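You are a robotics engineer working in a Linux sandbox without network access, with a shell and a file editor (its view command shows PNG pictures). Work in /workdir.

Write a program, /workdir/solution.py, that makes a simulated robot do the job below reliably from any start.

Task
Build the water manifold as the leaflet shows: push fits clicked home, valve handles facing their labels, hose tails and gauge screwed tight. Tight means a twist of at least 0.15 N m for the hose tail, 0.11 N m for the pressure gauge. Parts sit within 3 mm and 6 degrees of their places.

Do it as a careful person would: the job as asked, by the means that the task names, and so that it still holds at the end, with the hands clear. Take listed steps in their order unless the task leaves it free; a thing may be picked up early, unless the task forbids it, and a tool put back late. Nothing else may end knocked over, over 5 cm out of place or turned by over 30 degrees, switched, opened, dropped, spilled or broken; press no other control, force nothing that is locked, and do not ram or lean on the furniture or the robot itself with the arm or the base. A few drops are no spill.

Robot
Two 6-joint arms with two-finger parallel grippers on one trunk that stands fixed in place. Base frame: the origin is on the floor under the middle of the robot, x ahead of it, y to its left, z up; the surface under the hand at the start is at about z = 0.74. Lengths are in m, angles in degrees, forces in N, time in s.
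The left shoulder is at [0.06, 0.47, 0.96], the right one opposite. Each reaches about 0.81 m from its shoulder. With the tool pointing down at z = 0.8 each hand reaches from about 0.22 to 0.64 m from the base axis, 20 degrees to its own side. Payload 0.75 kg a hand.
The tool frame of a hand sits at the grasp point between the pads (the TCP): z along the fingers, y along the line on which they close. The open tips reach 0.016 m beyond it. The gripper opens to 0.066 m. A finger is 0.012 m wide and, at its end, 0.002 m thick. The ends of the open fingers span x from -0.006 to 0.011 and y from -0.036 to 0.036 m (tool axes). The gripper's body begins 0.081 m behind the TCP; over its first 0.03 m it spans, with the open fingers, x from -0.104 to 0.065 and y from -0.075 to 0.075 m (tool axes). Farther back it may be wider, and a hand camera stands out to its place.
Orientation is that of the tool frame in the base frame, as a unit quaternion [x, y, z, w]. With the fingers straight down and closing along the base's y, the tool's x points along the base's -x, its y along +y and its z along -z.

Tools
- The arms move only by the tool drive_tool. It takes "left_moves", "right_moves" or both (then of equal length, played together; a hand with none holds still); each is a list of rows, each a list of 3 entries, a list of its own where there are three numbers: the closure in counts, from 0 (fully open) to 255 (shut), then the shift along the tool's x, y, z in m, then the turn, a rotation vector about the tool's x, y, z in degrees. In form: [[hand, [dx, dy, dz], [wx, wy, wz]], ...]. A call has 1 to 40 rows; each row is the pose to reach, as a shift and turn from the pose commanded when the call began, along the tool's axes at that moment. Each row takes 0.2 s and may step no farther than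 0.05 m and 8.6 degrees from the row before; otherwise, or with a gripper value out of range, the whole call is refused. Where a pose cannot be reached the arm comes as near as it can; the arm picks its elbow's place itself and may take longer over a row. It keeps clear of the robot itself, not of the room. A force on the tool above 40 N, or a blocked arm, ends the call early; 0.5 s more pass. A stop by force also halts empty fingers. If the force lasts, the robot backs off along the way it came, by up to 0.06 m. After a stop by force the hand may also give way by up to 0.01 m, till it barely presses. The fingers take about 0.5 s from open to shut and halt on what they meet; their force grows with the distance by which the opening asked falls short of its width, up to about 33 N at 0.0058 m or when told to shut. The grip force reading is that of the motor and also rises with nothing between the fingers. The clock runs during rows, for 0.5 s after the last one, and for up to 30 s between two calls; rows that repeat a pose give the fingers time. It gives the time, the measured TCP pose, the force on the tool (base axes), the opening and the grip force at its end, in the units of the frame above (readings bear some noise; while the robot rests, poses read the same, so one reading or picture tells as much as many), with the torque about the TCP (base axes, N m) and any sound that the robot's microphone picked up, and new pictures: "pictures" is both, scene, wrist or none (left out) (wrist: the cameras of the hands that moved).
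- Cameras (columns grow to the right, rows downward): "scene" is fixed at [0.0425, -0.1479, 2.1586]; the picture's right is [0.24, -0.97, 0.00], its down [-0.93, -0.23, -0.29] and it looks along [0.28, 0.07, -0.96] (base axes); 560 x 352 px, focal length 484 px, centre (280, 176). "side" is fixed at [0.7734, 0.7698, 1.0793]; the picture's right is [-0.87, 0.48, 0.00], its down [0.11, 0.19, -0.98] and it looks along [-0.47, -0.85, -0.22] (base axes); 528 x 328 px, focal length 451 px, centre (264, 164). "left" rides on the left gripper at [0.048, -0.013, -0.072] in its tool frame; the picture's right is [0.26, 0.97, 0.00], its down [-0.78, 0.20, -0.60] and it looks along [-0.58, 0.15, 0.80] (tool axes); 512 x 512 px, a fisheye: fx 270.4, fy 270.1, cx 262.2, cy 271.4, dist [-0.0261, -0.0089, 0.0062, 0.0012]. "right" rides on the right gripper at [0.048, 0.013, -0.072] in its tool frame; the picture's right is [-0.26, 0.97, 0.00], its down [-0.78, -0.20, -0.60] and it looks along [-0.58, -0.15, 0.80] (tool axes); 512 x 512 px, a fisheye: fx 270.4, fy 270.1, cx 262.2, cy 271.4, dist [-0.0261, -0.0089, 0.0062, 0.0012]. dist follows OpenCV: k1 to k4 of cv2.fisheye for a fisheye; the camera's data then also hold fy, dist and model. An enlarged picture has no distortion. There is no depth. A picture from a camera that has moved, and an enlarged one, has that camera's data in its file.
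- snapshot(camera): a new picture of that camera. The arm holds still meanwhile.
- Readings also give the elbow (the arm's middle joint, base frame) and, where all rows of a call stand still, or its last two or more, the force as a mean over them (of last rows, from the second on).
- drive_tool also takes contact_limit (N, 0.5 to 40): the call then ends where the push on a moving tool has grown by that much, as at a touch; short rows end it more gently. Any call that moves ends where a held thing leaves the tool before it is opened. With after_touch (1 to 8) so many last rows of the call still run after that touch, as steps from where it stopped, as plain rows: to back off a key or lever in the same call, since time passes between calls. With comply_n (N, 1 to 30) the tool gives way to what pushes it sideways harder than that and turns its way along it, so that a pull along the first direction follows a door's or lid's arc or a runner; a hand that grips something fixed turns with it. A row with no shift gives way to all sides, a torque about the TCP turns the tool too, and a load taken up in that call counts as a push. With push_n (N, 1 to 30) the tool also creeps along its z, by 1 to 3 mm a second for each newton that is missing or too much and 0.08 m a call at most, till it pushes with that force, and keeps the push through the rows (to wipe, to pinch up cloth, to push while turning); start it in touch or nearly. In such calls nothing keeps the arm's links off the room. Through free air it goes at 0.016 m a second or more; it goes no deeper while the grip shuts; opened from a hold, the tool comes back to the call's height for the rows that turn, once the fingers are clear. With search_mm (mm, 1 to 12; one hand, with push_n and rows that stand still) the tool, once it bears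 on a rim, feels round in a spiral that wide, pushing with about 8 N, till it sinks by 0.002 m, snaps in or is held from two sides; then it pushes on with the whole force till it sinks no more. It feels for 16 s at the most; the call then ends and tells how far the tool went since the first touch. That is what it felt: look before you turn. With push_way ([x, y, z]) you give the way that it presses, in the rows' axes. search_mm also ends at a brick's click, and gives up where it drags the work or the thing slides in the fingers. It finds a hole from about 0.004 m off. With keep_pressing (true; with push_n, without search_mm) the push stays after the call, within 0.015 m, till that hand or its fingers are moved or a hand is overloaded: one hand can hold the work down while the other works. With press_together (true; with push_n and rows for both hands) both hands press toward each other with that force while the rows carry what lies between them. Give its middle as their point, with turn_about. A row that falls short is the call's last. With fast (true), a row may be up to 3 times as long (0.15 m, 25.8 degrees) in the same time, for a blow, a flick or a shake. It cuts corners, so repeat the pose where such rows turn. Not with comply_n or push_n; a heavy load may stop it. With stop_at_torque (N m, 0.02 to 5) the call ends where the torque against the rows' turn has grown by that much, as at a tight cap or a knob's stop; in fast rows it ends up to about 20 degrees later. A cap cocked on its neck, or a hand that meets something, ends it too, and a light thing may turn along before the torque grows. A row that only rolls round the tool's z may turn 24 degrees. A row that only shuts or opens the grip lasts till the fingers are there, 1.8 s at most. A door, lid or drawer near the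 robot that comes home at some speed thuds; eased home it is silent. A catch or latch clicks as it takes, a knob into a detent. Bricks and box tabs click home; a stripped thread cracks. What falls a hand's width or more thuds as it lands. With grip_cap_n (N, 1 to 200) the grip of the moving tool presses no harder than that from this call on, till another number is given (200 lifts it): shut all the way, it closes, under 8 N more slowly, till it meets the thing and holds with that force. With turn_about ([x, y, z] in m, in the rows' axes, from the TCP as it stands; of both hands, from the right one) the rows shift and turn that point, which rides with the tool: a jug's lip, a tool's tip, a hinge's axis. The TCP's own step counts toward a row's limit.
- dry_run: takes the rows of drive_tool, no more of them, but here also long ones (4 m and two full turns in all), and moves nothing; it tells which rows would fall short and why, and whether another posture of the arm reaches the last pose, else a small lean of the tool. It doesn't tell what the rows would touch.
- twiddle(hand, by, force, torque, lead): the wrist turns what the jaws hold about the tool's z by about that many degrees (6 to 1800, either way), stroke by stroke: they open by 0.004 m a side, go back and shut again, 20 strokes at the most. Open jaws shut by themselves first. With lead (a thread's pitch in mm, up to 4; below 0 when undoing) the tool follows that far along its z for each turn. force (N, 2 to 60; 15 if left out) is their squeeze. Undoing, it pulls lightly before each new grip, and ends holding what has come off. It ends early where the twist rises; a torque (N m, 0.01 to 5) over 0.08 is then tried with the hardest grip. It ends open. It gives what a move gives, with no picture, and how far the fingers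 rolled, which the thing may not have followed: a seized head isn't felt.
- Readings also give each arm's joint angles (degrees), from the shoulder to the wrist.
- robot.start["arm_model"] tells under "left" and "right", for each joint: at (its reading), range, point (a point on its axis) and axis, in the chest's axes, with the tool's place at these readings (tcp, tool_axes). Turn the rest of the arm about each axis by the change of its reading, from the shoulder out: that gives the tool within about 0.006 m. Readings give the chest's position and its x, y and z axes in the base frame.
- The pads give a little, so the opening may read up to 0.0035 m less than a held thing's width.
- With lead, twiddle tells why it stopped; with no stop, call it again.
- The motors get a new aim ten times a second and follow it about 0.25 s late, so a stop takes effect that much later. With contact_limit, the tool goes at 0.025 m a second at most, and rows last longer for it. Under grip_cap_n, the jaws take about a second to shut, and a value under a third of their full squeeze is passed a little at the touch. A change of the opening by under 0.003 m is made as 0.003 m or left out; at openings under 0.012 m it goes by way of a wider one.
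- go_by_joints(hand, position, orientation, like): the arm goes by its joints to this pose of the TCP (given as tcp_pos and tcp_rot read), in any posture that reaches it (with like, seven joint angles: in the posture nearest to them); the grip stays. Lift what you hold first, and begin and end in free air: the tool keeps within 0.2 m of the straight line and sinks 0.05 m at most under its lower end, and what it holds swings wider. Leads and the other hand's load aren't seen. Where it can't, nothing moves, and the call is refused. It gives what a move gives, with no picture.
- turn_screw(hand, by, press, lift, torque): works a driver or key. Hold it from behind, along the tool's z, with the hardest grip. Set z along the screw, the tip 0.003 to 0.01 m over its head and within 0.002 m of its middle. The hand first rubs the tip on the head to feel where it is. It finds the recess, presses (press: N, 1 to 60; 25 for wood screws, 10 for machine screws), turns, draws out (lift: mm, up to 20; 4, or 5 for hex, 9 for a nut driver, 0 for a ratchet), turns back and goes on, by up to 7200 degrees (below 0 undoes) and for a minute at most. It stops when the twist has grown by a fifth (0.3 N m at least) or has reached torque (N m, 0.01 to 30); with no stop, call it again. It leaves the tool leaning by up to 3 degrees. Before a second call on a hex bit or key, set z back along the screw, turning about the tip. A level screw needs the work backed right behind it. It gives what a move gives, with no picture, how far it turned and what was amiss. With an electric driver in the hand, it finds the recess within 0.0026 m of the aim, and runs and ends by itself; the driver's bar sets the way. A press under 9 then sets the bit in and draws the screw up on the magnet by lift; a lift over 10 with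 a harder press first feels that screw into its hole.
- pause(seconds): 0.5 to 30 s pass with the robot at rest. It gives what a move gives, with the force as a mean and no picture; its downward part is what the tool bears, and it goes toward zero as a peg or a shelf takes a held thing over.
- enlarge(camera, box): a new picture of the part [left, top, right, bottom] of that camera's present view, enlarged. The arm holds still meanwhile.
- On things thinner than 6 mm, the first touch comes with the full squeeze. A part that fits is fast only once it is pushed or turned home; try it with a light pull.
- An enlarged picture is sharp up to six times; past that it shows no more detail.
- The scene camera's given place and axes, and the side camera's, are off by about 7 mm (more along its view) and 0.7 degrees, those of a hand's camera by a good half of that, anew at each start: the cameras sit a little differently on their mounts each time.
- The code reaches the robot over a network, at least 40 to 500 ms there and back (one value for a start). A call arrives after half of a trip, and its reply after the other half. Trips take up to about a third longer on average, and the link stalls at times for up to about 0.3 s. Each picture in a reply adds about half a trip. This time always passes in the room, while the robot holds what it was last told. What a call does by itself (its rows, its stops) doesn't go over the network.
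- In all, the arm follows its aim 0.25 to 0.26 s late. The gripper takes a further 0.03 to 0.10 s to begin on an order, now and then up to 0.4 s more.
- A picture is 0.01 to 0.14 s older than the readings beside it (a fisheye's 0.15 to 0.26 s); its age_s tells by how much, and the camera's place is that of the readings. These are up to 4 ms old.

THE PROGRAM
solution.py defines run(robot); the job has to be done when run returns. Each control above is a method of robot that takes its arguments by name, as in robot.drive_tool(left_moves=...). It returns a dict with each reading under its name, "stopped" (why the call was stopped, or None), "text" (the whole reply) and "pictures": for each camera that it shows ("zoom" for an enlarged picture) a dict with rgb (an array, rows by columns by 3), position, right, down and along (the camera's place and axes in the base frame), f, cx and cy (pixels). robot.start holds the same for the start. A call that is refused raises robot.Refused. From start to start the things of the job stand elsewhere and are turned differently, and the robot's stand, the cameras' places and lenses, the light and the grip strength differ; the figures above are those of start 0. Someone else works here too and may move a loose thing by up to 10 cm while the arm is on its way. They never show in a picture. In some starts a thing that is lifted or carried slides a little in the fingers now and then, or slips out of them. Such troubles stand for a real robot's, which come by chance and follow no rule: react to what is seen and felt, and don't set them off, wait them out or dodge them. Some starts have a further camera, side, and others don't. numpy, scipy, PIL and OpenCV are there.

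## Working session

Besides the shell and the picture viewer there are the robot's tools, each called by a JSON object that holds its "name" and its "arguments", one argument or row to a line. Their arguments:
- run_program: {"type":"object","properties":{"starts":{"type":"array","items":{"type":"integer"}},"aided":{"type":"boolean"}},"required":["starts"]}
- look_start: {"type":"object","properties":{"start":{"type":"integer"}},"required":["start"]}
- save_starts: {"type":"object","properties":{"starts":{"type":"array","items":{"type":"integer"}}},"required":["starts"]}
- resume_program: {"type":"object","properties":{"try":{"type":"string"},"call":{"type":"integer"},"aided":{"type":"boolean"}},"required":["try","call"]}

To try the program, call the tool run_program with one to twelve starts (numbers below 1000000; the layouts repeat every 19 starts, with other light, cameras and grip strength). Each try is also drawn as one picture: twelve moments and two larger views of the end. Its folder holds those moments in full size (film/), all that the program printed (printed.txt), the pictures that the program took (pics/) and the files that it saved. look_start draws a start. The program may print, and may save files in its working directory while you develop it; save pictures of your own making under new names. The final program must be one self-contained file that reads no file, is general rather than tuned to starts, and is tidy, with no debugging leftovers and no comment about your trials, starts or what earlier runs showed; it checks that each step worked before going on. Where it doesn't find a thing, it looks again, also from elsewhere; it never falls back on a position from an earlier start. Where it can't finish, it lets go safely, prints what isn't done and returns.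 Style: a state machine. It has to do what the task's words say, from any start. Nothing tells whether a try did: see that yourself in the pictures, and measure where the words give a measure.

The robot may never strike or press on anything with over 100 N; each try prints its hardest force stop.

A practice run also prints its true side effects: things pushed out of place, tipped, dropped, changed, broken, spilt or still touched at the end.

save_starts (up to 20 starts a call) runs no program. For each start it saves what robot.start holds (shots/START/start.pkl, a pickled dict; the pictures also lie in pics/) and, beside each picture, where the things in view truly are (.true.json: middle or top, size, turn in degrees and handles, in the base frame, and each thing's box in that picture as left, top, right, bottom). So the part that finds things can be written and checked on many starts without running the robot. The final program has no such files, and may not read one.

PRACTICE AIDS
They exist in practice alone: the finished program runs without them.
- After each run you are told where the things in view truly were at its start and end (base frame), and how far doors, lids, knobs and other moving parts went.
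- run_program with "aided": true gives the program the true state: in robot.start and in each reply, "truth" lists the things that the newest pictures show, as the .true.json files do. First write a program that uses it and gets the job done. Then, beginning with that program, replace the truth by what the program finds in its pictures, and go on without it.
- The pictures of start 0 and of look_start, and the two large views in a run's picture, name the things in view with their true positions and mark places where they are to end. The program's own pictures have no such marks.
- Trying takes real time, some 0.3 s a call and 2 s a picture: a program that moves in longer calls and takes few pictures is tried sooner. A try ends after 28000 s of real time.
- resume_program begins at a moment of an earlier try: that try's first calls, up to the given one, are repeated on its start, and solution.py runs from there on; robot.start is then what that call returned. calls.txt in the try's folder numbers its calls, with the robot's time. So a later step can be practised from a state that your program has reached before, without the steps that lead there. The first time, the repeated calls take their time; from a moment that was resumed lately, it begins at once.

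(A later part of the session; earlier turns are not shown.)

```bash
cd /workdir && cat src/60_survey.py src/40_arm.py
```

```text
# ------------------------------------------------------------------- the view from overhead
TABLE_HEIGHT = 0.74
WORK_AREA = (-0.24, 0.26), (-0.52, 0.52)
DETAIL = 0.8 * MM       # the size of a pixel on the table, in the stitched picture


def find_board(view):
    """The board's pose in the frame of a fixed camera, or None."""
    fits = []
    for y, x in itertools.product((0, 0.06, -0.06, 0.12, -0.12, 0.18, -0.18), (0.49, 0.43, 0.55)):
        guess = inv(view.stated) @ shift(x, y, TABLE_HEIGHT)
        doubt = spread([25, 25, 6], [0.7, 0.7, 6])
        fits.append(align([view], BOARD, guess, doubt, [(TABLE, guess)]))
        if fits[-1].share > 0.75:
            break
    best = max(fits, key=lambda fit: fit.share)
    return best.T if best.share > 0.5 else None


def level_board(view, seen):
    """The board's pose in the base frame, from its pose in a fixed camera's frame."""
    T = view.stated @ seen
    return shift(T[0, 3], T[1, 3], TABLE_HEIGHT) @ rz(heading(T[:3, 0]))


def stitched_view(robot, camera, view, seen, area=WORK_AREA):
    """A sharp view of an area of the board, put together from enlarged pictures."""
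    scale = np.clip(norm(seen[:3, 3]) / view.f / DETAIL, 1.5, 5)
    grid = np.array(list(itertools.product(*(np.linspace(*r, 30) for r in area), (0.02,))))
    uv = view.project(apply(seen, grid))
    uv = uv[view.shows(uv, 0)]
    if not len(uv):
        return None
    low, high = np.maximum(uv.min(0) - 4, 0).astype(int), np.minimum(uv.max(0) + 5, view.size).astype(int)
    size = tuple(((high - low) * scale).astype(int))
    focal, centre = view.focal * scale, (view.centre - low) * scale
    canvas = np.zeros(size[::-1] + (3,), np.uint8)

    def paste(tile, border):
        k = focal / tile.focal
        move = np.c_[np.diag(k), centre - 0.5 - (tile.centre - 0.5) * k]
        cv2.warpAffine(tile.rgb, move, size, canvas, cv2.INTER_LINEAR, border)

    paste(view, cv2.BORDER_REPLICATE)
    counts = np.ceil((high - low) * scale / view.size - 0.15).clip(1).astype(int)
    step = (high - low) / counts
    for cell in itertools.product(*map(range, counts)):
        middle = low + step * (np.array(cell) + 0.5)
        if (np.abs(uv - middle) < step / 2).all(1).sum() > 2:
            half = view.size * ((step + 4) / view.size).max() / 2
            corner = np.clip(middle - half, 0, view.size - 2 * half)
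            reply = robot.enlarge(camera=camera, box=np.r_[corner, corner + 2 * half].round().astype(int).tolist())
            paste(View(reply['pictures']['zoom']), cv2.BORDER_TRANSPARENT)
    right, down, along, position = view.stated[:3].T
    return View(dict(rgb=canvas, f=focal[0], fy=focal[1], cx=centre[0], cy=centre[1],
                     right=right, down=down, along=along, position=position))


# ------------------------------------------------------------------------- finding loose parts
MARGINS = (-1.5 * MM, 2 * MM, -4.5 * MM)      # a part close to a step may rest beside it or on its edge


def distinct(kind, poses):
    """Those of the poses that differ from the ones before them."""
    kept = []
    for T in poses:
        if all(norm(apply(T, kind.corners) - apply(other, kind.corners), axis=1).max() > 3 * MM for other in kept):
            kept.append(T)
    return kept


def rest_doubt(kind, T, mm):
    """How a resting part may differ from its pose: mostly by a shift and a turn on the ground."""
    doubt = spread([mm, mm, 1], [3, 3, 8], inv(T) @ shift(*apply(T, kind.middle)))
    return doubt + spread(0, [0, 0, 6 * (not kind.is_round)])


def likelihood(looks, material):
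    """The logarithm of how likely pixels are to show a material: lit, in shadow or in glare."""
    *rgb, hue, brightness = list(COLOURS.values())[material]
    best, seldom = np.float32(1), 1.7 if material in (MAT['table'], MAT['board']) else 1
    for light, glare, rarity in ((1, 0, 0), (0.7, 0, 0.7), (0.45, 0, 1.4), (0.28, 0, 2), (1, 50, 1.4), (1, 100, 2)):
        widths = np.array([hue / (1 + glare / 70) + 0.05 * (1 - light)] * 2 + [brightness], np.float32)
        d = (looks - features(np.minimum(np.multiply(rgb, light) + glare, 255))) / widths
        cost = 0.5 * np.einsum('...k,...k', d, d) + np.float32(np.log(widths.prod()) + rarity * seldom)
        best = np.maximum(best, -cost)
    return best


class Evidence:
    """For each cell of a view and each material: does it show that rather than the known bodies (-1 to 1)?"""

    def __init__(self, view, seen, bodies):
        self.view, self.seen, self.bodies = view, seen, bodies
        self.step = max(1, int(2.2 * MM * view.f / abs(inv(seen)[2, 3])))
        rows, columns = np.mgrid[:view.size[1]:self.step, :view.size[0]:self.step]
        uv = np.stack([columns, rows], -1) + 0.5
        self.rays = view.rays(uv)
        depth, behind, _ = cast(bodies, self.rays.reshape(-1, 3))
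        behind = behind.reshape(rows.shape)
        looks = view.smooth(0.8)[1][rows, columns]
        self.open = view.shows(uv, 2 * self.step) & ~np.isin(behind, [MAT[m] for m in ('unknown', 'finger')])
        plain = self.open & (behind == MAT['board'])
        plain = plain if plain.sum() > 0.15 * self.open.sum() else self.open
        looks = looks + np.median((LOOKS[behind] - looks)[plain], 0) if plain.any() else looks
        self.points = apply(inv(seen), self.rays * np.minimum(depth, 9).reshape(rows.shape + (1,)))
        likely = np.array([likelihood(looks, material) for material in MAT.values()])
        known = np.ones(rows.shape, np.float32)
        for material in np.unique(behind):
            near = cv2.dilate((behind == material).astype(np.uint8), np.ones((3, 3), np.uint8))
            known = np.maximum(known, near * likely[material])
        bright = view.smooth(0.8)[1][..., 2]
        rough = cv2.GaussianBlur(np.hypot(*np.gradient(bright)), (0, 0), self.step)[rows, columns]
        even = cv2.erode((behind == MAT['table']).astype(np.uint8), np.ones((5, 5), np.uint8))
        known += even * np.clip(2 - rough * self.step / 0.011, -4, 2)
        rival = np.maximum(likely.max(0) - likely - 1, 0)
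        gain = np.minimum(np.tanh((likely - known) / 2), 1 - np.tanh(rival / 5))
        self.gain = np.where(self.open, gain - 0.15, -0.15).astype(np.float32)

    def cells(self, points, materials):
        """Where the evidence for these materials at these points of the board lies in the flat table."""
        _, height, width = self.gain.shape
        column, row = np.moveaxis(self.view.project(apply(self.seen, points)) / self.step + 0.25, -1, 0).astype(int)
        return (materials * height + row.clip(0, height - 1)) * width + column.clip(0, width - 1)

    def explain(self, solids, T):
        """Takes what a body hides out of the evidence."""
        hidden = np.isfinite(cast([(solids, self.seen @ T)], self.rays.reshape(-1, 3))[0]).reshape(self.open.shape)
        self.gain[:, hidden] = np.minimum(self.gain[:, hidden], -0.15)
        self.open = self.open & ~hidden
        self.bodies = self.bodies + [(solids, self.seen @ T)]

    def leaflet(self):
        """The leaflet's pose, from where paper gives way to table."""
        (_, side), across = np.array(LEAFLET[1]) * MM, np.linspace(-1, 1, 30)
        face = [(0, y * side, z) for y in 0.97 * across for z in (0.004, 0.01)]
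        face += [(0, s * (side - d), z) for s in (-1, 1) for d in (0.005, 0.015) for z in np.linspace(0.01, 0.1, 8)]
        around = [(0, y * side, z) for y in 0.97 * across for z in (-0.006, -0.012)]
        around += [(0, s * (side + d), z) for s in (-1, 1) for d in (0.005, 0.015) for z in np.linspace(0.01, 0.1, 8)]
        signs = np.repeat([1, -1], len(face))
        best = np.array([0.2, 0, 0])
        for reach, n in (((0.08, 0.24, 18), 21), ((0.012, 0.03, 3), 9)):
            trials = best + np.array(list(itertools.product(*(np.linspace(-r, r, n) for r in reach))))
            poses = shift(trials[:, 0], trials[:, 1]) @ rz(trials[:, 2]) @ ry(LEAFLET_LEAN)
            points = np.einsum('nij,kj->nki', poses[:, :3, :3], face + around) + poses[:, None, :3, 3]
            score = self.gain.flat[self.cells(points, MAT['paper'])] @ signs
            best, T = trials[score.argmax()], poses[score.argmax()]
        return T

    def seeds(self, kind):
        """Points around which the materials of a kind show."""
        pixels = kind.size * self.view.f / abs(inv(self.seen)[2, 3]) / self.step
        blobs, presence = {}, 0
        for rest in kind.rests:
            _, materials, weights = kind.template(self.seen @ rest)
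            shares, product = np.bincount(materials, weights) / weights.sum(), 1
            for material in np.flatnonzero(shares > 0.05):
                if material not in blobs:
                    near, around = (cv2.GaussianBlur(self.gain[material].clip(0) ** 2, (0, 0), k * pixels)
                                    for k in (0.4, 1.2))
                    blobs[material] = (near - around).clip(0) + 0.003
                product = product * blobs[material] ** shares[material]
            presence = np.maximum(presence, product * (1 - 5 * kind.rarity(rest)))
        for (low, high), values in zip(WORK_AREA, np.moveaxis(self.points, -1, 0)):
            presence *= (values > low - 0.05) & (values < high + 0.05)
        seeds = []
        while len(seeds) < 8 + 2 * kind.count and presence.max() > 0.01:
            row, column = np.unravel_index(presence.argmax(), presence.shape)
            seeds.append(self.points[row, column])
            cv2.circle(presence, (int(column), int(row)), int(pixels), 0, -1)
        return seeds

    def level(self, point, height):
        """The point at that height on the line of sight through a point."""
        eye = inv(self.seen)[:3, 3]
        return eye + (point - eye) * (height - eye[2]) / (point[2] - eye[2])

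    def score(self, kind, T):
        points, materials, weights = kind.template(self.seen @ T)
        return self.gain.flat[self.cells(apply(T, points), materials)] @ weights

    def cover(self, kind, T):
        return self.score(kind, T) / kind.template(self.seen @ T)[2].sum()

    def hides(self, kind, T):
        """The share of a part that lies behind the known bodies or outside the picture."""
        points = apply(self.seen @ T, kind.template(self.seen @ T)[0])
        behind = cast(self.bodies, unit(points))[0] < norm(points, axis=1) - 4 * MM
        return np.mean(behind | ~self.view.shows(self.view.project(points)))

    def scan(self, kind, seed):
        """For each way to rest, the best pose of a part near a seed, by falling score."""
        grid = np.mgrid[-6:7, -6:7].reshape(2, -1).T * max(kind.size / 12, 2 * MM)
        offsets, options = np.c_[grid, 0 * grid[:, 0]], []
        for rest in kind.rests:
            middle = self.level(seed, seed[2].clip(0, PLATE_TOP * MM) + apply(rest, kind.middle)[2])
            moves = self.cells(middle + offsets, 0) - self.cells(middle, 0)
            scores = []
            for yaw in AZIMUTHS[:1 if kind.is_round and abs(rest[2, 2]) > 0.99 else None]:
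                T = shift(*middle) @ rz(yaw) @ pose(rest[:3, :3], (0, 0, 0)) @ shift(*-kind.middle)
                points, materials, weights = kind.template(self.seen @ T)
                found = self.gain.take(self.cells(apply(T, points), materials) + moves[:, None], mode='clip') @ weights
                scores.append((found.max(), shift(*offsets[found.argmax()]) @ T))
            options += sorted(scores, key=lambda option: -option[0])[:1]
        return sorted(options, key=lambda option: -option[0])

    def lay(self, kind, T, margin):
        """The pose at rest that looks like T from this camera."""
        middle = apply(T, kind.middle)
        for _ in range(3):
            rest = at_rest(kind, T, margin)
            T = shift(*self.level(middle, apply(rest, kind.middle)[2]) - apply(T, kind.middle)) @ T
        return at_rest(kind, T, margin)

    def judge(self, kind, guesses, mm):
        """Fits guesses, each a list of variants, to the edges; gives the likely poses and the best share of edges."""
        fits = []
        for variants in guesses:
            for k, T in enumerate(distinct(kind, variants)):
                fit = align([self.view], kind.solids, self.seen @ T, rest_doubt(kind, T, mm), self.bodies)
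                T = tidy(kind, inv(self.seen) @ fit.T)
                fits.append((fit.share + self.cover(kind, T) - 0.02 * k - kind.rarity(T), T, fit.share))
        fits.sort(key=lambda fit: -fit[0])
        self.table = [(round(w, 2), round(s, 2)) for w, _, s in fits]  #dev
        return distinct(kind, [T for worth, T, _ in fits if worth > fits[0][0] - 0.25])[:5], fits[0][2]

    def measure(self, kind, options):
        """Judges the best poses of a scan."""
        guesses = [T for score, T in options if score > 0.7 * options[0][0]][:3]
        guesses += [kind.reversed(T) for T in guesses if kind.family == 'riser']
        return self.judge(kind, [[self.lay(kind, T, margin) for margin in MARGINS] for T in guesses], 2)

    def parts(self, wanted):
        """Finds loose parts of the wanted kinds (one entry for each part), the most evident first."""
        wanted, found = list(wanted), []
        queue = [(np.inf, kind, seed, None) for kind in dict.fromkeys(wanted) for seed in self.seeds(kind)]
        while queue:
            queue.sort(key=lambda entry: entry[0])
            _, kind, seed, measured = queue.pop()
            if kind not in wanted:
                continue
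            if measured is None:
                options = self.scan(kind, seed)
                worth, T = options[0]
                if self.cover(kind, T) < 0.12:
                    continue
                if not queue or worth >= queue[-1][0]:
                    measured = self.measure(kind, options)
            if measured is not None:
                (T, *_), share = measured
                worth, cover = self.score(kind, T) * share ** 2, self.cover(kind, T)
                if cover < 0.12 or share < 0.5:
                    continue
                if not queue or worth >= queue[-1][0]:
                    log('  found', kind.name, round(worth), round(share, 2), round(cover, 2), (apply(T, kind.middle) * 1000).round())  #dev
                    wanted.remove(kind)
                    found.append(Part(kind, *measured[0]))
                    self.explain(kind.solids, T)
                    continue
            queue.append((worth, kind, seed, measured))
        return found
# ---------------------------------------------------------------------------------- the arms
SHOULDER = dict(left=(0.06, 0.47, 0.96), right=(0.06, -0.47, 0.96))
UPPER_ARM, FOREARM, HAND_LENGTH = (0.06, 0.0, 0.3), 0.3, 0.1997
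LOWEST = np.array([-40, -60, 30, -170, -100, -170])      # joint angles that the program keeps within
HIGHEST = np.array([85, 68, 152, 170, 115, 170])
LEAST_PITCH = 9                                          # the wrist is singular at zero
MOST_ROWS = 40
COMPLIANCE = np.array([0.13, 0.13, 0.11, 0.65, 0.35, 0.65])      # degrees per N m


def joint_frames(side, q):
    """The frames of the six joints and of the tool, in the base frame."""
    s = -1 if side == 'left' else 1
    q = np.moveaxis(np.asarray(q, float), -1, 0)
    links = (shift(*SHOULDER[side]) @ rz(s * q[0]), ry(q[1]), shift(*UPPER_ARM) @ ry(q[2] - 90),
             shift(FOREARM) @ rx(s * q[3]), ry(q[4]), rx(s * q[5]), shift(HAND_LENGTH) @ ry(90))
    return list(itertools.accumulate(links, np.matmul))


def forward(side, q):
    return joint_frames(side, q)[-1]


def inverse(side, T, flipped=False):
    """The joint angles for tool poses (NaN where out of reach); flipped bends the wrist the other way."""
    s = -1 if side == 'left' else 1
    wrist = T[..., :3, 3] - HAND_LENGTH * T[..., :3, 2] - SHOULDER[side]
    azimuth, out, far = heading(wrist), np.hypot(wrist[..., 0], wrist[..., 1]), norm(wrist, axis=-1)
    upper, offset = norm(UPPER_ARM), deg(np.arctan2(UPPER_ARM[0], UPPER_ARM[2]))
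    with np.errstate(invalid='ignore'):
        rise = np.arccos((upper ** 2 + far ** 2 - FOREARM ** 2) / (2 * upper * far))
        bend = np.arccos((far ** 2 - upper ** 2 - FOREARM ** 2) / (2 * upper * FOREARM))
    shoulder, elbow = deg(np.arctan2(out, wrist[..., 2]) - rise) - offset, deg(bend) + offset
    M = ry(90 - shoulder - elbow) @ rz(-azimuth) @ T @ ry(-90)
    way = np.where(flipped, -1, 1)
    return np.stack([s * azimuth, shoulder, elbow, s * deg(np.arctan2(way * M[..., 1, 0], -way * M[..., 2, 0])),
                     way * deg(np.arccos(np.clip(M[..., 0, 0], -1, 1))),
                     s * deg(np.arctan2(way * M[..., 0, 1], way * M[..., 0, 2]))], -1)


def jacobian(side, q, point=None):
    """How a point of the hand (the TCP if none) moves and turns with each joint, per radian."""
    s = -1 if side == 'left' else 1
    frames = np.array(joint_frames(side, q))
    axes = frames[np.arange(6), :3, [2, 1, 1, 0, 1, 0]] * np.array([s, 1, 1, s, 1, s])[:, None]
    point = frames[6, :3, 3] if point is None else point
    return np.hstack([np.cross(axes, point - frames[:6, :3, 3]), axes]).T


def gravity_torques(side, q):
    frames = joint_frames(side, q)
    shoulder, elbow, wrist = (frames[k][:3, 3] for k in (0, 2, 3))
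    masses = ((0.8, (shoulder + elbow) / 2, 2), (0.75, (elbow + wrist) / 2, 3),
              (1.0, wrist + 0.08 * frames[6][:3, 2], 6))
    return sum(-9.81 * kg * jacobian(side, q, at)[2] * (np.arange(6) < joints) for kg, at, joints in masses)


class Trouble(Exception):
    """A step did not go as planned; the state machine recovers from it."""


class Arm:
    """One arm: its calibration against the board, and moves that make up for sag and friction."""

    def __init__(self, robot, side, board):
        self.robot, self.side = robot, side
        self.board = board                  # the board's pose, as this arm finds it
        self.offsets = np.zeros(6)          # true joint angles less the readings
        self.cov = np.diag(np.r_[rad([1.5, 1.5, 1.5, 2.5, 2.5, 4]), 0.02, 0.02, 0.004, rad([0.1, 0.1, 0.8])] ** 2)
        self.mount = None                   # the tool's pose in the hand camera's frame
        self.bias = np.zeros(6)             # the lag of each joint that the model of sag and friction misses
        self.closure, self.squeeze, self.heard = 0, 200, ''
        self.take(robot.start)
        self.at_rest()

    def at_rest(self):
        """Takes the motors' command to be what holds the arm where it is, as it is after any stop."""
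        self.way = np.zeros(6)
        self.command = self.q + self.lead(self.q, self.way)

    def take(self, reply):
        """Notes the readings of a reply. The tool's pose reads finer than the joints, so both are used."""
        side = self.side
        q = np.delete(np.array(reply[side + '_joint angles'], float), 2)
        T = forward(side, q)
        turned = Rotation.from_quat(reply[side + '_tcp_rot']) * Rotation.from_matrix(T[:3, :3].T)
        weight = 1 / np.array([1e-4] * 3 + [6e-4] * 3)
        A = jacobian(side, q) * weight[:, None]
        miss = np.r_[reply[side + '_tcp_pos'] - T[:3, 3], turned.as_rotvec()] * weight
        self.q = q + deg(np.linalg.solve(A.T @ A + np.eye(6) / rad(0.035) ** 2, A.T @ miss))
        self.opening = reply[side + '_opening']
        back = self.board[:3, :3].T
        self.force = back @ reply.get(side + '_mean force', reply[side + '_ft_force'])
        self.torque = back @ reply[side + '_ft_torque']
        self.reply = reply
        self.heard += ' '.join(re.findall('^heard:.*', reply['text'], re.MULTILINE))
        return reply

    def tool(self, q=None):
        """The tool's true pose on the board."""
        return inv(self.board) @ forward(self.side, (self.q if q is None else q) + self.offsets)

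    def camera(self):
        return self.tool() @ inv(self.mount)

    def joints(self, T, flipped=None):
        """The joint readings at which the tool truly has the poses T."""
        return inverse(self.side, self.board @ T, self.q[4] < 0 if flipped is None else flipped) - self.offsets

    def sight(self):
        """How the board would seem to move with each error of the calibration."""
        J = jacobian(self.side, self.q + self.offsets, np.zeros(3))
        return np.hstack([-adjoint(inv(self.board)) @ J, np.eye(6)])

    def slack(self):
        """What the calibration cannot explain, as a motion of the board."""
        return spread(0.5, 0.25, self.tool() @ shift(z=-0.1))

    def board_doubt(self):
        H = self.sight()
        return H @ self.cov @ H.T + self.slack()

    def calibrate(self, fit):
        """Learns from a fit of the board in this arm's camera."""
        H = self.sight()
        gain = self.cov @ H.T @ np.linalg.inv(self.board_doubt() + fit.cov)
        step = gain @ untwist(self.camera() @ fit.T)
        self.offsets = self.offsets + deg(step[:6])
        self.board = self.board @ twist(step[6:])
        self.cov = self.cov - gain @ H @ self.cov
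        self.cov[6:, 6:] += spread([0.25, 0.25, 0], [0, 0, 0.04])      # the board is loose

    def lead(self, q, way, wrench=None):
        """How far the command must run ahead of joints that move that way, with that wrench on the work."""
        torque = gravity_torques(self.side, q)
        if wrench is not None:
            R = self.board[:3, :3]
            torque = torque - jacobian(self.side, q).T @ np.r_[R @ wrench[:3], R @ wrench[3:]]
        friction = np.array([0.1, 0.2, 0.33, 0.24, 0.22, 0.24]) + [0, 0.075, 0, 0, 0, 0] * np.abs(torque)
        return self.bias + [0, -0.15, 0, 0, -0.07, 0] - COMPLIANCE * torque + way * friction

    def go(self, q, splits=3):
        """Goes by the joints, in free air; where the robot finds no such way, in shorter legs."""
        way = np.clip(self.way + (q - self.q) / 0.05, -1, 1)
        command = q + self.lead(q, way) - self.bias / 2
        aim = forward(self.side, command)
        try:
            self.take(self.robot.go_by_joints(
                hand=self.side, position=aim[:3, 3].tolist(), like=np.insert(command, 2, 0).tolist(),
                orientation=Rotation.from_matrix(aim[:3, :3]).as_quat().tolist()))
            self.command, self.way, self.bias = command, way, self.bias / 2
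        except self.robot.Refused as refusal:
            log('REFUSED', splits, self.side, self.q.round(), q.round(), refusal)  #dev
            if splits:
                stops = self.q + np.outer((0.5, 0.35, 0.65), q - self.q)
                self.go(max(stops, key=lambda stop: min(abs(stop[4]), LEAST_PITCH)), splits - 1)
                self.go(q, splits - 1)
            elif q[4] * self.q[4] > 0:
                self.follow([q])
        self.check_arrival(q)

    def glide(self, q):
        """Goes the same way gently, in rows; these cannot pass a straight wrist."""
        n = int(np.ceil((np.abs(q - self.q) / [3, 3, 3, 6, 6, 6]).max()))
        path = np.linspace(self.q, q, n + 1)[1:]
        straight = np.flatnonzero(np.abs(path[:-1, 4]) < LEAST_PITCH)
        if len(straight):
            self.follow(path[:straight[0]])
            self.go(path[straight[-1] + 1])
            path = path[straight[-1] + 2:]
        self.follow(path)
        self.check_arrival(q)

    def check_arrival(self, q):
        if self.reply['stopped'] or np.abs(self.q - q).max() > 5:
            self.at_rest()
            raise Trouble(f'the {self.side} arm did not get where it was sent')

    def send(self, commands, **options):
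        """Plays joint commands as rows of drive_tool, with more rows between those too far apart."""
        steps = []
        for before, command in zip([self.command] + list(commands), commands):
            poses = forward(self.side, np.linspace(before, command, 9))
            d = np.array([untwist(T) for T in inv(poses[:-1]) @ poses[1:]]) * 8
            n = 1 + int(max(norm(d[:, :3], axis=1).max() / 0.04, deg(norm(d[:, 3:], axis=1)).max() / 7.5))
            steps += list(np.linspace(before, command, n + 1)[1:])
        pictures = options.pop('pictures', 'none')
        while steps:
            moves = [untwist(T) for T in inv(forward(self.side, self.command)) @ forward(self.side, steps[:MOST_ROWS])]
            moves = list(itertools.takewhile(lambda d: norm(d[3:]) < rad(150), moves))
            rows = [[self.closure, d[:3].tolist(), deg(d[3:]).tolist()] for d in moves]
            try:
                self.take(self.robot.drive_tool(**{self.side + '_moves': rows}, **options, grip_cap_n=self.squeeze,
                                                pictures=pictures if len(rows) == len(steps) else 'none'))
            except self.robot.Refused as refusal:
                raise Trouble(f'the {self.side} arm refused a move: {refusal}')
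            self.command, steps = steps[len(rows) - 1], steps[len(rows):]
            if self.reply['stopped']:
                self.at_rest()
                break
        return self.reply

    def follow(self, path, hold=0, wrench=None, joints=6, **options):
        """Follows joint angles, one row each; only so many joints from the shoulder get a new command.

        With a wrench it works against something, and a stop is no trouble."""
        if not len(path):
            return
        if not np.isfinite(path).all():
            raise Trouble(f'the {self.side} arm cannot reach there')
        commands, before, start = [], self.q, self.q
        for q in path:
            self.way = np.clip(self.way + (q - before) / 0.04, -1, 1)
            commands.append(np.where(np.arange(6) < joints, q + self.lead(q, self.way, wrench), self.command))
            before = q
        stopped = self.send(commands + commands[-1:] * hold, **options)['stopped']
        if wrench is None:
            if stopped:
                raise Trouble(f'the {self.side} arm was {stopped}')
            asked = (np.abs(self.way) > 0.9) & (np.abs(path[-1] - start) > 0.04) & (np.arange(6) < joints)
            gain = np.array([0.6, 0.6, 0.6, 0.15, 0.5, 0.15])
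            self.bias += asked * gain * np.clip(path[-1] - self.q, -0.4, 0.4)

    def line(self, goal, pace=0.02, **options):
        """Moves the tool straight to a pose, by the pace in each row."""
        start = self.tool()
        d = untwist(inv(start) @ goal)
        n = int(max(1, np.ceil(norm(d[:3]) / pace), np.ceil(deg(norm(d[3:])) / 5)))
        self.follow(self.joints(np.array([start @ twist(d * k / n) for k in range(1, n + 1)])), **options)

    def settle(self, point, goal, within=0.6 * MM, tries=4):
        """Brings a point of the hand (tool frame) to the goal, with the large joints alone."""
        for _ in range(tries):
            here = apply(self.tool(), point)
            if norm((goal - here) * [1, 1, 0.6]) < within:
                break
            J = jacobian(self.side, self.q + self.offsets, apply(self.board, here))[:3, :3]
            step = deg(np.linalg.solve(J, self.board[:3, :3] @ (goal - here)))
            self.follow([self.q + np.r_[step, 0, 0, 0]], joints=3)
        return goal - apply(self.tool(), point)

    def grip(self, opening, squeeze=None, hold=0, **options):
        """Moves the fingers only."""
        self.closure = int(np.clip(255 * (1 - opening / WIDEST), 0, 255))
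        self.squeeze = squeeze or self.squeeze
        return self.send([self.command] * (1 + hold), **options)
```

```bash
cd /workdir && cat src/30_models.py && cat dev/log.py dev/ed.py dev/world.py dev/lg.sh
```

```text
# ------------------------------------------------------------------- the board and the parts
BOARD_TOP, STRIP_TOP, PLATE_TOP, PIPE_AXIS, SOCKET_TOP = 12, 24, 26, 47.5, 80     # mm
SOCKET_X, SOCKET_Y = 12, (127.5, 42.5, -42.5, -127.5)
STRIPS = ((15, 250, 95, ((-70, 13.5), (0, 13.5), (70, 13.5))),      # x, y, half length, holes
          (15, -250, 95, ((-70, 8.5), (0, 8.5), (70, 8.5))),
          (-15, -320, 65, ((-40, 13.5), (40, 7))))
PIPE_FRAME = shift(SOCKET_X * MM, 0, PIPE_AXIS * MM) @ rx(-90)


def sleeve(z0, z1, r, material, frame, edge=0):
    corners = ((z0, 0), (z0, r - edge), (z0 + edge, r), (z1 - edge, r), (z1, r - edge), (z1, 0))
    return Revolved([c + (material,) for c in dict.fromkeys(corners)], frame)


def socket_solid(y):
    profile = [(-24, 16.65, 'pvc'), (-1.2, 16.65, 'pvc'), (0, 15.5, 'pvc'), (0, 13.8, 'pvc'), (-1.1, 12.7, 'pvc'),
               (-18, 12.7, 'bore'), (-18, 0, 'bore')]
    return Revolved(profile, shift(SOCKET_X * MM, y * MM, SOCKET_TOP * MM))


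def board_solids():
    solids = [cuboid((-55, 55), (-190, 190), (BOARD_TOP, PLATE_TOP), 'wood'),
              cuboid((-185, 145), (-400, 400), (0, BOARD_TOP), 'board'),
              Revolved([(-167.5, 15.2, 'pvc'), (166, 15.2, 'pvc')], PIPE_FRAME),
              sleeve(166, 186, 18.6, 'blue', PIPE_FRAME, 1.5), sleeve(-185.5, -167.5, 18.6, 'pvc', PIPE_FRAME, 1.5),
              sleeve(78, 92, 16.4, 'steel', PIPE_FRAME), sleeve(-92, -78, 16.4, 'steel', PIPE_FRAME)]
    for y, label in zip(SOCKET_Y, ('red', 'blue', 'yellow', 'white')):
        solids += [cuboid((-48, -28), (y - 35, y + 35), (PLATE_TOP, PLATE_TOP + 0.2), label),
                   sleeve(y - 28.2, y + 28.2, 16.7, 'pvc', PIPE_FRAME), socket_solid(y)]
    for x, y, half, holes in STRIPS:
        solids.append(cuboid((x - half, x + half), (y - 20, y + 20), (BOARD_TOP, STRIP_TOP), 'wood'))
        solids += [Revolved([(STRIP_TOP + 0.05, r, 'hole'), (STRIP_TOP + 0.05, 0, 'hole')],
                            shift((x + along) * MM, y * MM)) for along, r in holes]
    return solids


BOARD = board_solids()
TABLE = [cuboid((-225, 580), (-620, 615), (-30, 0), 'table')]
CLEATS = [((x * x0, x * x1), (y * y0, y * y1), (0, 22)) for x in (-1, 1) for y in (-1, 1)
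          for x0, x1, y0, y1 in ((55, 66, 160, 201), (25, 55, 190, 201))]
TRIM = [cuboid(*cleat, 'cleat') for cleat in CLEATS]
TRIM += [cuboid((-20, 44), (y - 7, y + 7), (PLATE_TOP, PLATE_TOP + 1), 'white') for y in (-85, 85)]
LEAFLET = (0, 2), (-212, 212), (0, 302)     # about the middle of its foot, before it leans back
LEAFLET_LEAN = 30
SUPPORTS = [box((-225, 580), (-620, 615), (-60, 0)), box((-185, 145), (-400, 400), (-60, BOARD_TOP)),
            box((-55, 55), (-190, 190), (0, PLATE_TOP))]
SUPPORTS += [box((x - half, x + half), (y - 20, y + 20), (0, STRIP_TOP)) for x, y, half, _ in STRIPS]
SUPPORTS += [box((x * 25, x * 67), (y * 160, y * 202), (0, 21)) for x in (-1, 1) for y in (-1, 1)]
FIXTURES = SUPPORTS + [drum(-186, 186, 18).moved(PIPE_FRAME), box((-600, 900), (640, 900), (-60, 900))]
FIXTURES += [drum(PIPE_AXIS, SOCKET_TOP, 16.6).moved(shift(SOCKET_X * MM, y * MM)) for y in SOCKET_Y]


DIRECTIONS = np.array([rz(137.5 * k)[:3, :3] @ (np.sqrt(1 - z * z), 0, z)
                       for k, z in enumerate(np.linspace(-1, 1, 150))])      # spread evenly over a sphere


def ground(xy, margin):
    """The height of what parts may rest on, with its raised areas grown by the margin."""
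    height = np.max([(np.abs(xy - b.frame[:2, 3]) < b.half[:2] + margin).all(-1) * (b.frame[2, 3] + b.half[2])
                     for b in SUPPORTS], 0)
    for x, y, _, holes in STRIPS:
        for along, r in holes:
            height[norm(xy - np.array([x + along, y]) * MM, axis=-1) < r * MM - margin] = BOARD_TOP * MM
    return height


class Kind:
    """A kind of part. Its frame has z along its axis, pointing up once it is fitted, and its origin
    at its lower end. Sizes are given in mm.

    hull: (z0, z1, r) of the drums that contain it. stations: (z, r, cost) of the places to grip it.
    lying: (tilt, roll) of the ways it rests on its side. seat: how deep it goes into or over the
    part below it. squeeze: the force to hold it with.
    """

    def __init__(self, name, family, solids, hull, stations, lying, seat, squeeze=200, handle=(), backs=(0, 4, 8, 11)):
        self.name, self.family, self.solids, self.squeeze = name, family, solids, squeeze
        self.length, self.seat = hull[-1][1] * MM, seat * MM
        self.radius = max(r for _, _, r in hull) * MM
        self.stations, self.backs = np.array(stations) * [MM, MM, 1], np.array(backs) * MM
        self.blocks = [drum(*d) for d in hull] + [box(*b) for b in handle]
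        self.is_round = not handle
        self.middle = np.array([0, 0, self.length / 2])
        self.size = np.hypot(self.length / 2, self.radius) + 0.005 * bool(handle)
        ring = rad(np.arange(0, 360, 15))
        rims = [(r * np.cos(a), r * np.sin(a), z) for z0, z1, r in hull
                for z in np.linspace(z0, z1, 2 + int((z1 - z0) / 8)) for a in ring]
        self.corners = np.array(rims + [c for b in handle for c in itertools.product(*b)]) * MM
        self.upright = self.resting(shift())
        self.lying = [self.resting(ry(tilt) @ rz(roll)) for tilt, roll in lying]
        self.rests = [self.upright, self.resting(ry(180))] + self.lying
        self.rests += [self.resting(ry(90) @ rz(roll)) for roll in (-75, -38, 0, 38, 75) if handle]
        self.count = 3 if family in ('washer', 'tail') else 1
        self.templates = {}

    def resting(self, T):
        """The part, turned by T, on the plane z = 0 with its middle over the origin."""
        x, y, _ = apply(T, self.middle)
        return shift(-x, -y, -apply(T, self.corners)[:, 2].min()) @ T

    def reversed(self, T):
        return T @ shift(z=self.length) @ ry(180)

    def rarity(self, T):
        """A small count against the ways in which a part seldom rests."""
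        propped = not self.is_round and T[2, 0] < -0.1
        return 0.1 * (propped or T[2, 2] < (0.9 if self.family in ('washer', 'gauge') else -0.9))

    def template(self, T):
        """The points of the surface that show in a camera that sees the part at T: places, materials, weights."""
        k = (DIRECTIONS @ (inv(T)[:3, 3] - self.middle)).argmax()
        if k not in self.templates:
            far, step = 1.0, self.size / 13
            u, v = np.mgrid[-13:14, -13:14].reshape(2, -1) * step
            way = DIRECTIONS[k]
            eye = shift(*self.middle) @ rz(heading(way)) @ ry(180 + deg(np.arccos(way[2]))) @ shift(z=-far)
            rays = unit(np.c_[u, v, 0 * u + far])
            depth, mat, _ = cast([(self.solids, inv(eye))], rays)
            i = np.flatnonzero(mat)
            telling = np.isin(mat[i], [MAT[m] for m in ('red', 'blue', 'yellow')]) & (self.family != 'adaptor')
            self.templates[k] = apply(eye, rays[i] * depth[i, None]), mat[i], (1 + telling) * (step / MM) ** 2
        return self.templates[k]


def riser_kind(colour, n):
    profile = [(15, 0, 'bore'), (15, 10.1, 'bore'), (0, 10.1, 'bore'), (0, 11.45, 'pvc'), (0.9, 12.35, 'pvc'),
               (n - 33.2, 12.35, 'pvc'), (n - 20.9, 12.35, colour), (n - 0.9, 12.35, 'pvc'), (n, 11.45, 'pvc'),
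               (n, 10.1, 'pvc'), (n - 15, 10.1, 'bore'), (n - 15, 0, 'bore')]
    stations = [(z, 12.5, abs(z - 0.5 * n - 8) / 60) for z in np.arange(n - 11, 10, -11)]
    return Kind(colour + ' riser', 'riser', [Revolved(profile)], [(0, n, 12.5)], stations, [(90, 0)], 18)


def valve_kind(colour):
    profile = [(18, 0, 'bore'), (18, 12.7, 'bore'), (1.1, 12.7, 'bore'), (0, 13.8, 'pvc'), (0, 15.5, 'pvc'),
               (1.2, 16.65, 'pvc'), (18.3, 16.65, 'pvc'), (22.1, 19.45, 'pvc'), (44.2, 19.45, 'pvc'), (50.9, 12.9, 'pvc'),
               (62.3, 12.9, 'pvc'), (63.1, 12.1, 'pvc'), (63.1, 9, 'pvc'), (48, 9, 'bore'), (48, 0, 'bore')]
    handle = (-35.6, -27.9), (-4.8, 4.8), (12.8, 55.2)
    solids = [Revolved(profile), cuboid(*handle, colour),
              Revolved([(17, 7.8, colour), (27.9, 7.8, colour)], shift(z=34 * MM) @ ry(-90))]
    return Kind(colour + ' valve', 'valve', solids, [(0, 20, 16.7), (20, 45.5, 19.5), (45.5, 49, 16.5), (49, 63, 13)],
                [(33, 19.5, 0), (58, 12.9, 0.8), (61, 12.9, 1.4), (9, 16.7, 0.8), (4, 16.7, 1.3)], [(90, 116), (90, -116)], 18,
                handle=[handle, ((-28, -18), (-7.5, 7.5), (26.5, 41.5))])


RISERS = [riser_kind('red', 55), riser_kind('blue', 72), riser_kind('yellow', 90)]
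VALVES = [valve_kind(colour) for colour in ('red', 'blue', 'yellow')]
ADAPTOR = Kind('gauge adaptor', 'adaptor', [Revolved(
    [(0, 0, 'blue'), (0, 11.5, 'blue'), (1, 12.45, 'blue'), (18.5, 12.45, 'blue'), (18.5, 16.65, 'blue'),
     (43.5, 16.65, 'blue'), (44.3, 15.9, 'blue'), (44.3, 10.4, 'blue'), (44.3, 6.25, 'brass'), (32, 6.25, 'black'),
     (32, 0, 'black')])],
    [(0, 18.5, 12.5), (18.5, 44.3, 16.7)], [(33, 16.7, 0), (27, 16.7, 0.1), (9, 12.5, 1)], [(90, 0)], 18)
WASHER = Kind('strainer washer', 'washer', [Revolved(
    [(0, 0, 'steel'), (0, 5, 'steel'), (2.5, 6.85, 'steel'), (11.2, 6.85, 'steel'), (11.2, 12, 'black'),
     (17.8, 12, 'black'), (17.8, 6.85, 'black'), (11.3, 6.85, 'black'), (11.3, 0, 'mesh')])],
    [(0, 11, 6.9), (11, 17.8, 12)], [(14.5, 12, 0)], [(67, 0)], 11.2, squeeze=3, backs=(9, 11, 12.5))
TAIL = Kind('hose tail', 'tail', [Revolved(
    [(15.2, 0, 'shade'), (15.2, 13.45, 'shade'), (0, 13.45, 'shade'), (0, 16.8, 'grey'), (1.2, 18.2, 'grey'),
     (17.8, 18.2, 'grey'), (19.1, 17.2, 'grey'), (19.1, 6.4, 'grey'), (26.3, 6.4, 'grey'), (26.3, 7.6, 'grey'),
     (33.2, 6.25, 'grey'), (33.2, 7.6, 'grey'), (40.2, 6.25, 'grey'), (40.2, 7.6, 'grey'), (46.9, 6.25, 'grey'),
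     (46.9, 4.8, 'grey'), (35, 4.8, 'shade'), (35, 0, 'shade')])],
    [(0, 19, 18.2), (19, 44, 7.6), (44, 47, 6.3)], [(10, 18, 0), (33, 7.5, 0.8)], [(111, 0)], 15.2)
GAUGE = Kind('pressure gauge', 'gauge', [Revolved(
    [(0, 0, 'brass'), (0, 5, 'brass'), (1, 6, 'brass'), (9.6, 6, 'brass'), (9.6, 8.7, 'brass'), (16, 8.7, 'brass'),
     (16, 19.5, 'black'), (17.5, 21, 'black'), (34.5, 21, 'black'), (36.3, 19.2, 'black'), (36.3, 0, 'white')])],
    [(0, 9.6, 6), (9.6, 16, 9.5), (16, 36.3, 21)], [(27, 21, 0)], [(90, 0), (47, 0)], 8)
KINDS = RISERS + [ADAPTOR] + VALVES + [WASHER, TAIL, GAUGE]


# ---------------------------------------------------------------------------------- the hand
WIDEST = 0.066
FINGER = ((15, (-1.1, 9), 0, 1), (-35, (-18.6, 19), 4.7, 18.2),      # z, x range, inner face, thickness
          (-50, (-24, 29), 6.1, 24), (-81, (-24, 29), 6.1, 24))


def finger_solids(opening, sections=FINGER, grow=1.0):
    y = opening / MM / 2
    return [Convex([(x + np.sign(x - 4) * grow, side * (y + face), z + grow) for z, xs, inner, thick in sections
                    for x in xs for face in (inner - grow, inner + thick + grow)], 'finger') for side in (-1, 1)]


def hand_spheres():
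    """Groups of spheres (x, y, z, r, jaw) that cover the hand; those with a jaw ride with that finger."""
    def row(a, b, n):
        return list(np.linspace(a, b, n))
    groups = []
    for s in (-1, 1):
        groups.append([p for x0, x1 in ((-5, -5), (2.5, 3), (10, 11)) for p in
                       row((x0, s, 15, 1, s), (x1, 5 * s, -4, 4.5, s), 5)])
        groups.append([p for x0, x1 in ((-6, -16), (3, 2), (11, 21)) for p in
                       row((x0, 7.5 * s, -11, 7, s), (x1, 17 * s, -45, 13, s), 4)]
                      + [(x, 18 * s, -66, 16, s) for x in (-11, 13)])
        groups.append([(x, s * y, -94, 21, 0) for x in (-15, 12) for y in (12, 37, 62)])
    groups.append([(54, y, -76, 15, 0) for y in (-13, 13)] + [(36, 0, -84, 14, 0)])
    groups.append([(x, y, z, 21, 0) for x, z in ((-100, -111), (-75, -122)) for y in (-11, 11)]
                  + [(-45, 0, -128, 22, 0)])
    groups.append([(-5, 0, -122, 32, 0), (0, 0, -160, 46, 0), (0, 0, -200, 46, 0)])
    return [np.array(group, float) * [MM, MM, MM, MM, 1] for group in groups]


def finger_faces():
    """Groups of points on the inner faces of the fingers, which come nearest to what they grip."""
    (z0, xs0, inner0, _), (z1, xs1, inner1, _) = FINGER[:2]
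    rows = np.linspace((z0, inner0, *xs0), (z1, inner1, *xs1), 12)
    return [np.array([(x * MM, s * inner * MM, z * MM, 0, s) for z, inner, *xs in rows for x in np.linspace(*xs, 4)])
            for s in (-1, 1)]


HAND, FACES = hand_spheres(), finger_faces()


def tidy(kind, T):
    """The same pose, with a round part turned about its axis so that its y is level."""
    if not kind.is_round:
        return T
    tilt = angle_between(T[:3, 2], [0, 0, 1])
    return shift(*T[:3, 3]) @ rz(heading(T[:3, 2])) @ ry(tilt) @ rz(-heading(T[:3, 2]) * (tilt < 20))


def at_rest(kind, T, margin):
    """The pose in which a part that is let down as at T comes to rest, with its middle over the same point."""
    x, y, _ = apply(T, kind.middle)
    turned = pose(T[:3, :3], (0, 0, 0))
    tilts = np.array([rx(a) @ ry(b) for a in (0, -2, 2) for b in (0, -2, 2)])
    for _ in range(14):
        trials = (tilts @ turned)[:, :3, :3]
        points = np.einsum('nij,kj->nki', trials, kind.corners - kind.middle)
        heights = (ground(points[..., :2] + [x, y], margin) - points[..., 2]).max(1)
        k = (heights + 0.12 * MM * norm(tilts[:, :2, 2], axis=1) / rad(2)).argmin()
        turned = tilts[k] @ turned
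        if k == 0:
            break
    return shift(x, y, heights[k]) @ turned @ shift(*-kind.middle)


def upright_to(T, place):
    """The place, turned about its axis to be as near to T as it can."""
    turned = (inv(place) @ T)[:2, :2]
    return place @ rz(deg(np.arctan2(turned[1, 0] - turned[0, 1], turned[0, 0] + turned[1, 1])))


import sys,pickle,time,traceback
sys.path.insert(0,'/workdir/dev')
LOG=open('log.txt','w'); CLOCK=[0.0]; CALLS=[]; DEV={}
def log(*a): print(f'{CLOCK[0]:6.1f}',*a,file=LOG,flush=True)
def show(T):
    d=untwist(T); return f'{(d[:3]*1000).round(1)} {deg(d[3:]).round(1)}'
np.set_printoptions(suppress=True,linewidth=200,precision=3,legacy="1.25")
_take=Arm.take
def take(arm,reply):
    r=_take(arm,reply); CLOCK[0]=reply.get('t',CLOCK[0])
    if reply.get('stopped') and 'torque grew' not in reply['stopped']: log('STOP',reply['stopped'])
    for line in reply.get('text','').splitlines():
        if line.startswith('heard') or not line.startswith(('t:','left_','right_','chest','truth','stopped')) and line.strip() and 'joints allow' not in line: log('  TEXT',line[:200])
    CALLS.append((CLOCK[0],arm.side,getattr(arm,'command',None),arm.q,arm.force,arm.torque,arm.opening))
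    return r
Arm.take=take
def state(arm,H,goal,t):
    T=arm.tool()@H.in_hand; log('   ',t,show(inv(shift(*goal[:3,3]))@T@inv(goal)@shift(*goal[:3,3])),'F',arm.force.round(1),'T',arm.torque.round(2))
def tell(arm,part,what=''):
    tr=arm.reply.get('truth') or []
    for x in tr:
        if x['name']=='manifold pipe': DEV['B']=shift(x['centre'][0],x['centre'][1],0.74)@rz(wrap(2*(x['yaw']+90))/2)
    if not tr or 'B' not in DEV: return
    for x in tr:
        c=apply(inv(DEV['B']),x['centre'])
        if 'manifold' not in x['name'] and norm((c-part.middle)*[1,1,0.3])<0.02: what+=f" | {x['name'].split()[-1]} {(c*1000).round()} y{x['yaw']+90:.0f} t{x.get('tilt')}"
    log('  truth',what,'mine',(part.middle*1000).round())
FITS=[]
def note_fit(H,arm,view,part,T,T2,share):
    if share<0.55 and len(FITS)<24:
        import truth
        seen=inv(arm.camera()); o=H.around(arm,part)+[(H.fixed(part),seen)]
        FITS.append(truth.label(truth.draw(view,[(part.solids,seen@T,(255,0,0)),(part.solids,seen@T2,(0,255,0))],o,gamma=0.6),f'{CLOCK[0]:.0f} {part.kind.name} {share:.2f}'))
def dump_world(plan,name,**more):
    pickle.dump(dict(parts=[(p.kind.name,p.T,p.state) for p in plan.parts],leaflet=[(b.frame,b.half) for b in plan.leaflet],arms=[(a.side,a.q,a.board,a.offsets,a.opening,a.mount) for a in plan.arms],**more),open(f'{name}{CLOCK[0]:.0f}.pkl','wb'))
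_path=Planner.path
def path_(plan,arm,goal,load=()):
    t=time.process_time()
    try: r=_path(plan,arm,goal,load)
    except Trouble: dump_world(plan,'path',side=arm.side,goal=goal,load=load); raise
    if load or len(r)>2: log('    path',len(r),'top',arm.tool(r)[:,2,3].max().round(2),round(time.process_time()-t,1))
    return r
Planner.path=path_
_recover=Builder.recover
def recover(b): dump_world(b.plan,'trouble',in_hand=b.hands.in_hand); return _recover(b)
Builder.recover=recover
def run(robot):
    import truth
    t0=time.process_time(); w0=time.time()
    for x in robot.start.get('truth') or []:
        if x['name']=='manifold pipe': DEV['B']=shift(x['centre'][0],x['centre'][1],0.74)
    try: Builder(robot).run()
    except Exception: log(traceback.format_exc()); print(traceback.format_exc()[-600:])
    log('cpu',round(time.process_time()-t0),'wall',round(time.time()-w0))
    pickle.dump(CALLS,open('calls.pkl','wb'))
    if FITS: truth.sheet(FITS,4,'fits.png',0.6)
def sub(path,old,new,count=1):
    path='/workdir/src/'+path if '/' not in path else path
    s=open(path).read(); assert s.count(old)>=1,(path,old); open(path,'w').write(s.replace(old,new,count))
def between(path,a,b,new):
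    path='/workdir/src/'+path if '/' not in path else path
    s=open(path).read(); i=s.index(a); j=s.index(b,i) if b else len(s); open(path,'w').write(s[:i]+new+s[j:])
G,SH,F,M,A,P,S,H,B='00_geometry.py 10_shapes.py 20_fitting.py 30_models.py 40_arm.py 50_planning.py 60_survey.py 70_hands.py 80_builder.py'.split()
from truth import *
import t18,sol
sol.log=lambda *a:None
WORLDS=pickle.load(open('/workdir/dev/worlds.pkl','rb')); OWN={k.name:k for k in KINDS}
def leaflet_blocks(L): return [box((0,30),(-215,215),(-10,305)).moved(L)]
PL={}
def world(s):
    w=WORLDS[s]; arms=[Arm(t18.fake(s),side,w['B']) for side in('left','right')]
    plan=PL.setdefault(0,None) or Planner(arms); PL[0]=plan; plan.arms=arms; plan.leaflet=leaflet_blocks(w['L']); plan.parts=[Part(OWN[n],T) for n,T in w['parts']]
    for a in arms: a.q=PARKED.copy()
    return arms,plan
def dumped(path):
    d=pickle.load(open(path if path.startswith('/') else '/workdir/runs/'+path,'rb')); arms,plan=world(0)
    for a,(side,q,board,offsets,opening,mount) in zip(arms,d['arms']): a.q,a.board,a.offsets,a.opening,a.mount=q,board,offsets,opening,mount
    plan.leaflet=[Block(f,h) for f,h in d['leaflet']]; plan.parts=[]
    for n,T,st in d['parts']: p=Part(OWN[n],T); p.state=st; plan.parts.append(p)
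    return arms,plan,d
SLOTS=[x for st in leaflet_steps() for x in st]
#!/bin/bash
# lg.sh run from to [pattern]: a run's log between two times
awk -v a=$2 -v b=$3 '$1>=a && $1<=b' /workdir/runs/$1/log.txt | grep -v "joints allow" | grep -E "${4:-.}" | sed -E 's/np.float64\(([^)]*)\)/\1/g; s/\| pipe \[[^]]*46.\] y-90.0 t0//; s/ +/ /g; s/\[ /[/g; s/\. / /g; s/\.\]/]/g' | cut -c1-${5:-170}
```

```bash
cd /workdir && cat src/00_geometry.py
```

```text
"""Builds the water manifold of the leaflet.

The steps, in the leaflet's order: three risers and the gauge adaptor are pushed into the
manifold, the valves onto the risers, the strainer washers are laid into the valves, the hose
tails and the gauge are screwed tight.

Everything is placed in the board's frame: its origin lies on the table under the middle of the
manifold, x points away from the labels and z up. Shapes of the board and the parts are fitted
to the pictures; the same fits calibrate each arm as it works. Lengths are in metres and angles
in degrees, unless said otherwise. Poses are 4 x 4 matrices.
"""
import collections
import itertools
import re

import cv2
import numpy as np
from scipy.sparse.csgraph import dijkstra
from scipy.spatial import ConvexHull
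from scipy.spatial.transform import Rotation

MM = 1e-3
rad, deg, norm = np.radians, np.degrees, np.linalg.norm


# ---------------------------------------------------------------------------------- geometry
def unit(v):
    v = np.asarray(v, float)
    return v / norm(v, axis=-1, keepdims=True)


def shift(x=0.0, y=0.0, z=0.0):
    T = np.tile(np.eye(4), np.broadcast(x, y, z).shape + (1, 1))
    T[..., 0, 3], T[..., 1, 3], T[..., 2, 3] = x, y, z
    return T


def turn(axis, angle):
    T = np.tile(np.eye(4), np.shape(angle) + (1, 1))
    i, j = (axis + 1) % 3, (axis + 2) % 3
    T[..., i, i] = T[..., j, j] = np.cos(rad(angle))
    T[..., j, i] = np.sin(rad(angle))
    T[..., i, j] = -T[..., j, i]
    return T


def rx(angle):
    return turn(0, angle)


def ry(angle):
    return turn(1, angle)


def rz(angle):
    return turn(2, angle)


def pose(rotation, position):
    T = shift(*position)
    T[:3, :3] = rotation
    return T


def inv(T):
    back = T.copy()
    back[..., :3, :3] = np.swapaxes(T[..., :3, :3], -1, -2)
    back[..., :3, 3] = -np.einsum('...ij,...j->...i', back[..., :3, :3], T[..., :3, 3])
    return back


def apply(T, points):
    return np.asarray(points) @ T[:3, :3].T + T[:3, 3]


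def twist(d):
    """The pose of a shift and a rotation vector (in radians)."""
    return pose(Rotation.from_rotvec(d[3:]).as_matrix(), d[:3])


def untwist(T):
    return np.r_[T[:3, 3], Rotation.from_matrix(T[:3, :3]).as_rotvec()]


def adjoint(T):
    """Takes a small motion in the frame T to the same motion in T's parent frame."""
    R = T[:3, :3]
    return np.block([[R, np.cross(T[:3, 3], R.T).T], [np.zeros((3, 3)), R]])


def spread(mm, degrees, frame=None):
    """A covariance of small motions, given along the axes of a frame and about its origin."""
    A = np.eye(6) if frame is None else adjoint(frame)
    return A @ np.diag(np.r_[np.ones(3) * mm * MM, np.ones(3) * rad(degrees)] ** 2) @ A.T


def angle_between(a, b):
    return deg(np.arccos(np.clip(np.sum(unit(a) * unit(b), axis=-1), -1, 1)))


def wrap(angle):
    return (angle + 180) % 360 - 180


def heading(v):
    return deg(np.arctan2(v[..., 1], v[..., 0]))


def tool_turn(azimuth, lean, roll=0):
    """Fingers that lean from straight down toward the azimuth; at roll 0 the camera is underneath."""
    return rz(azimuth) @ ry(180 - np.asarray(lean)) @ rz(roll)
```

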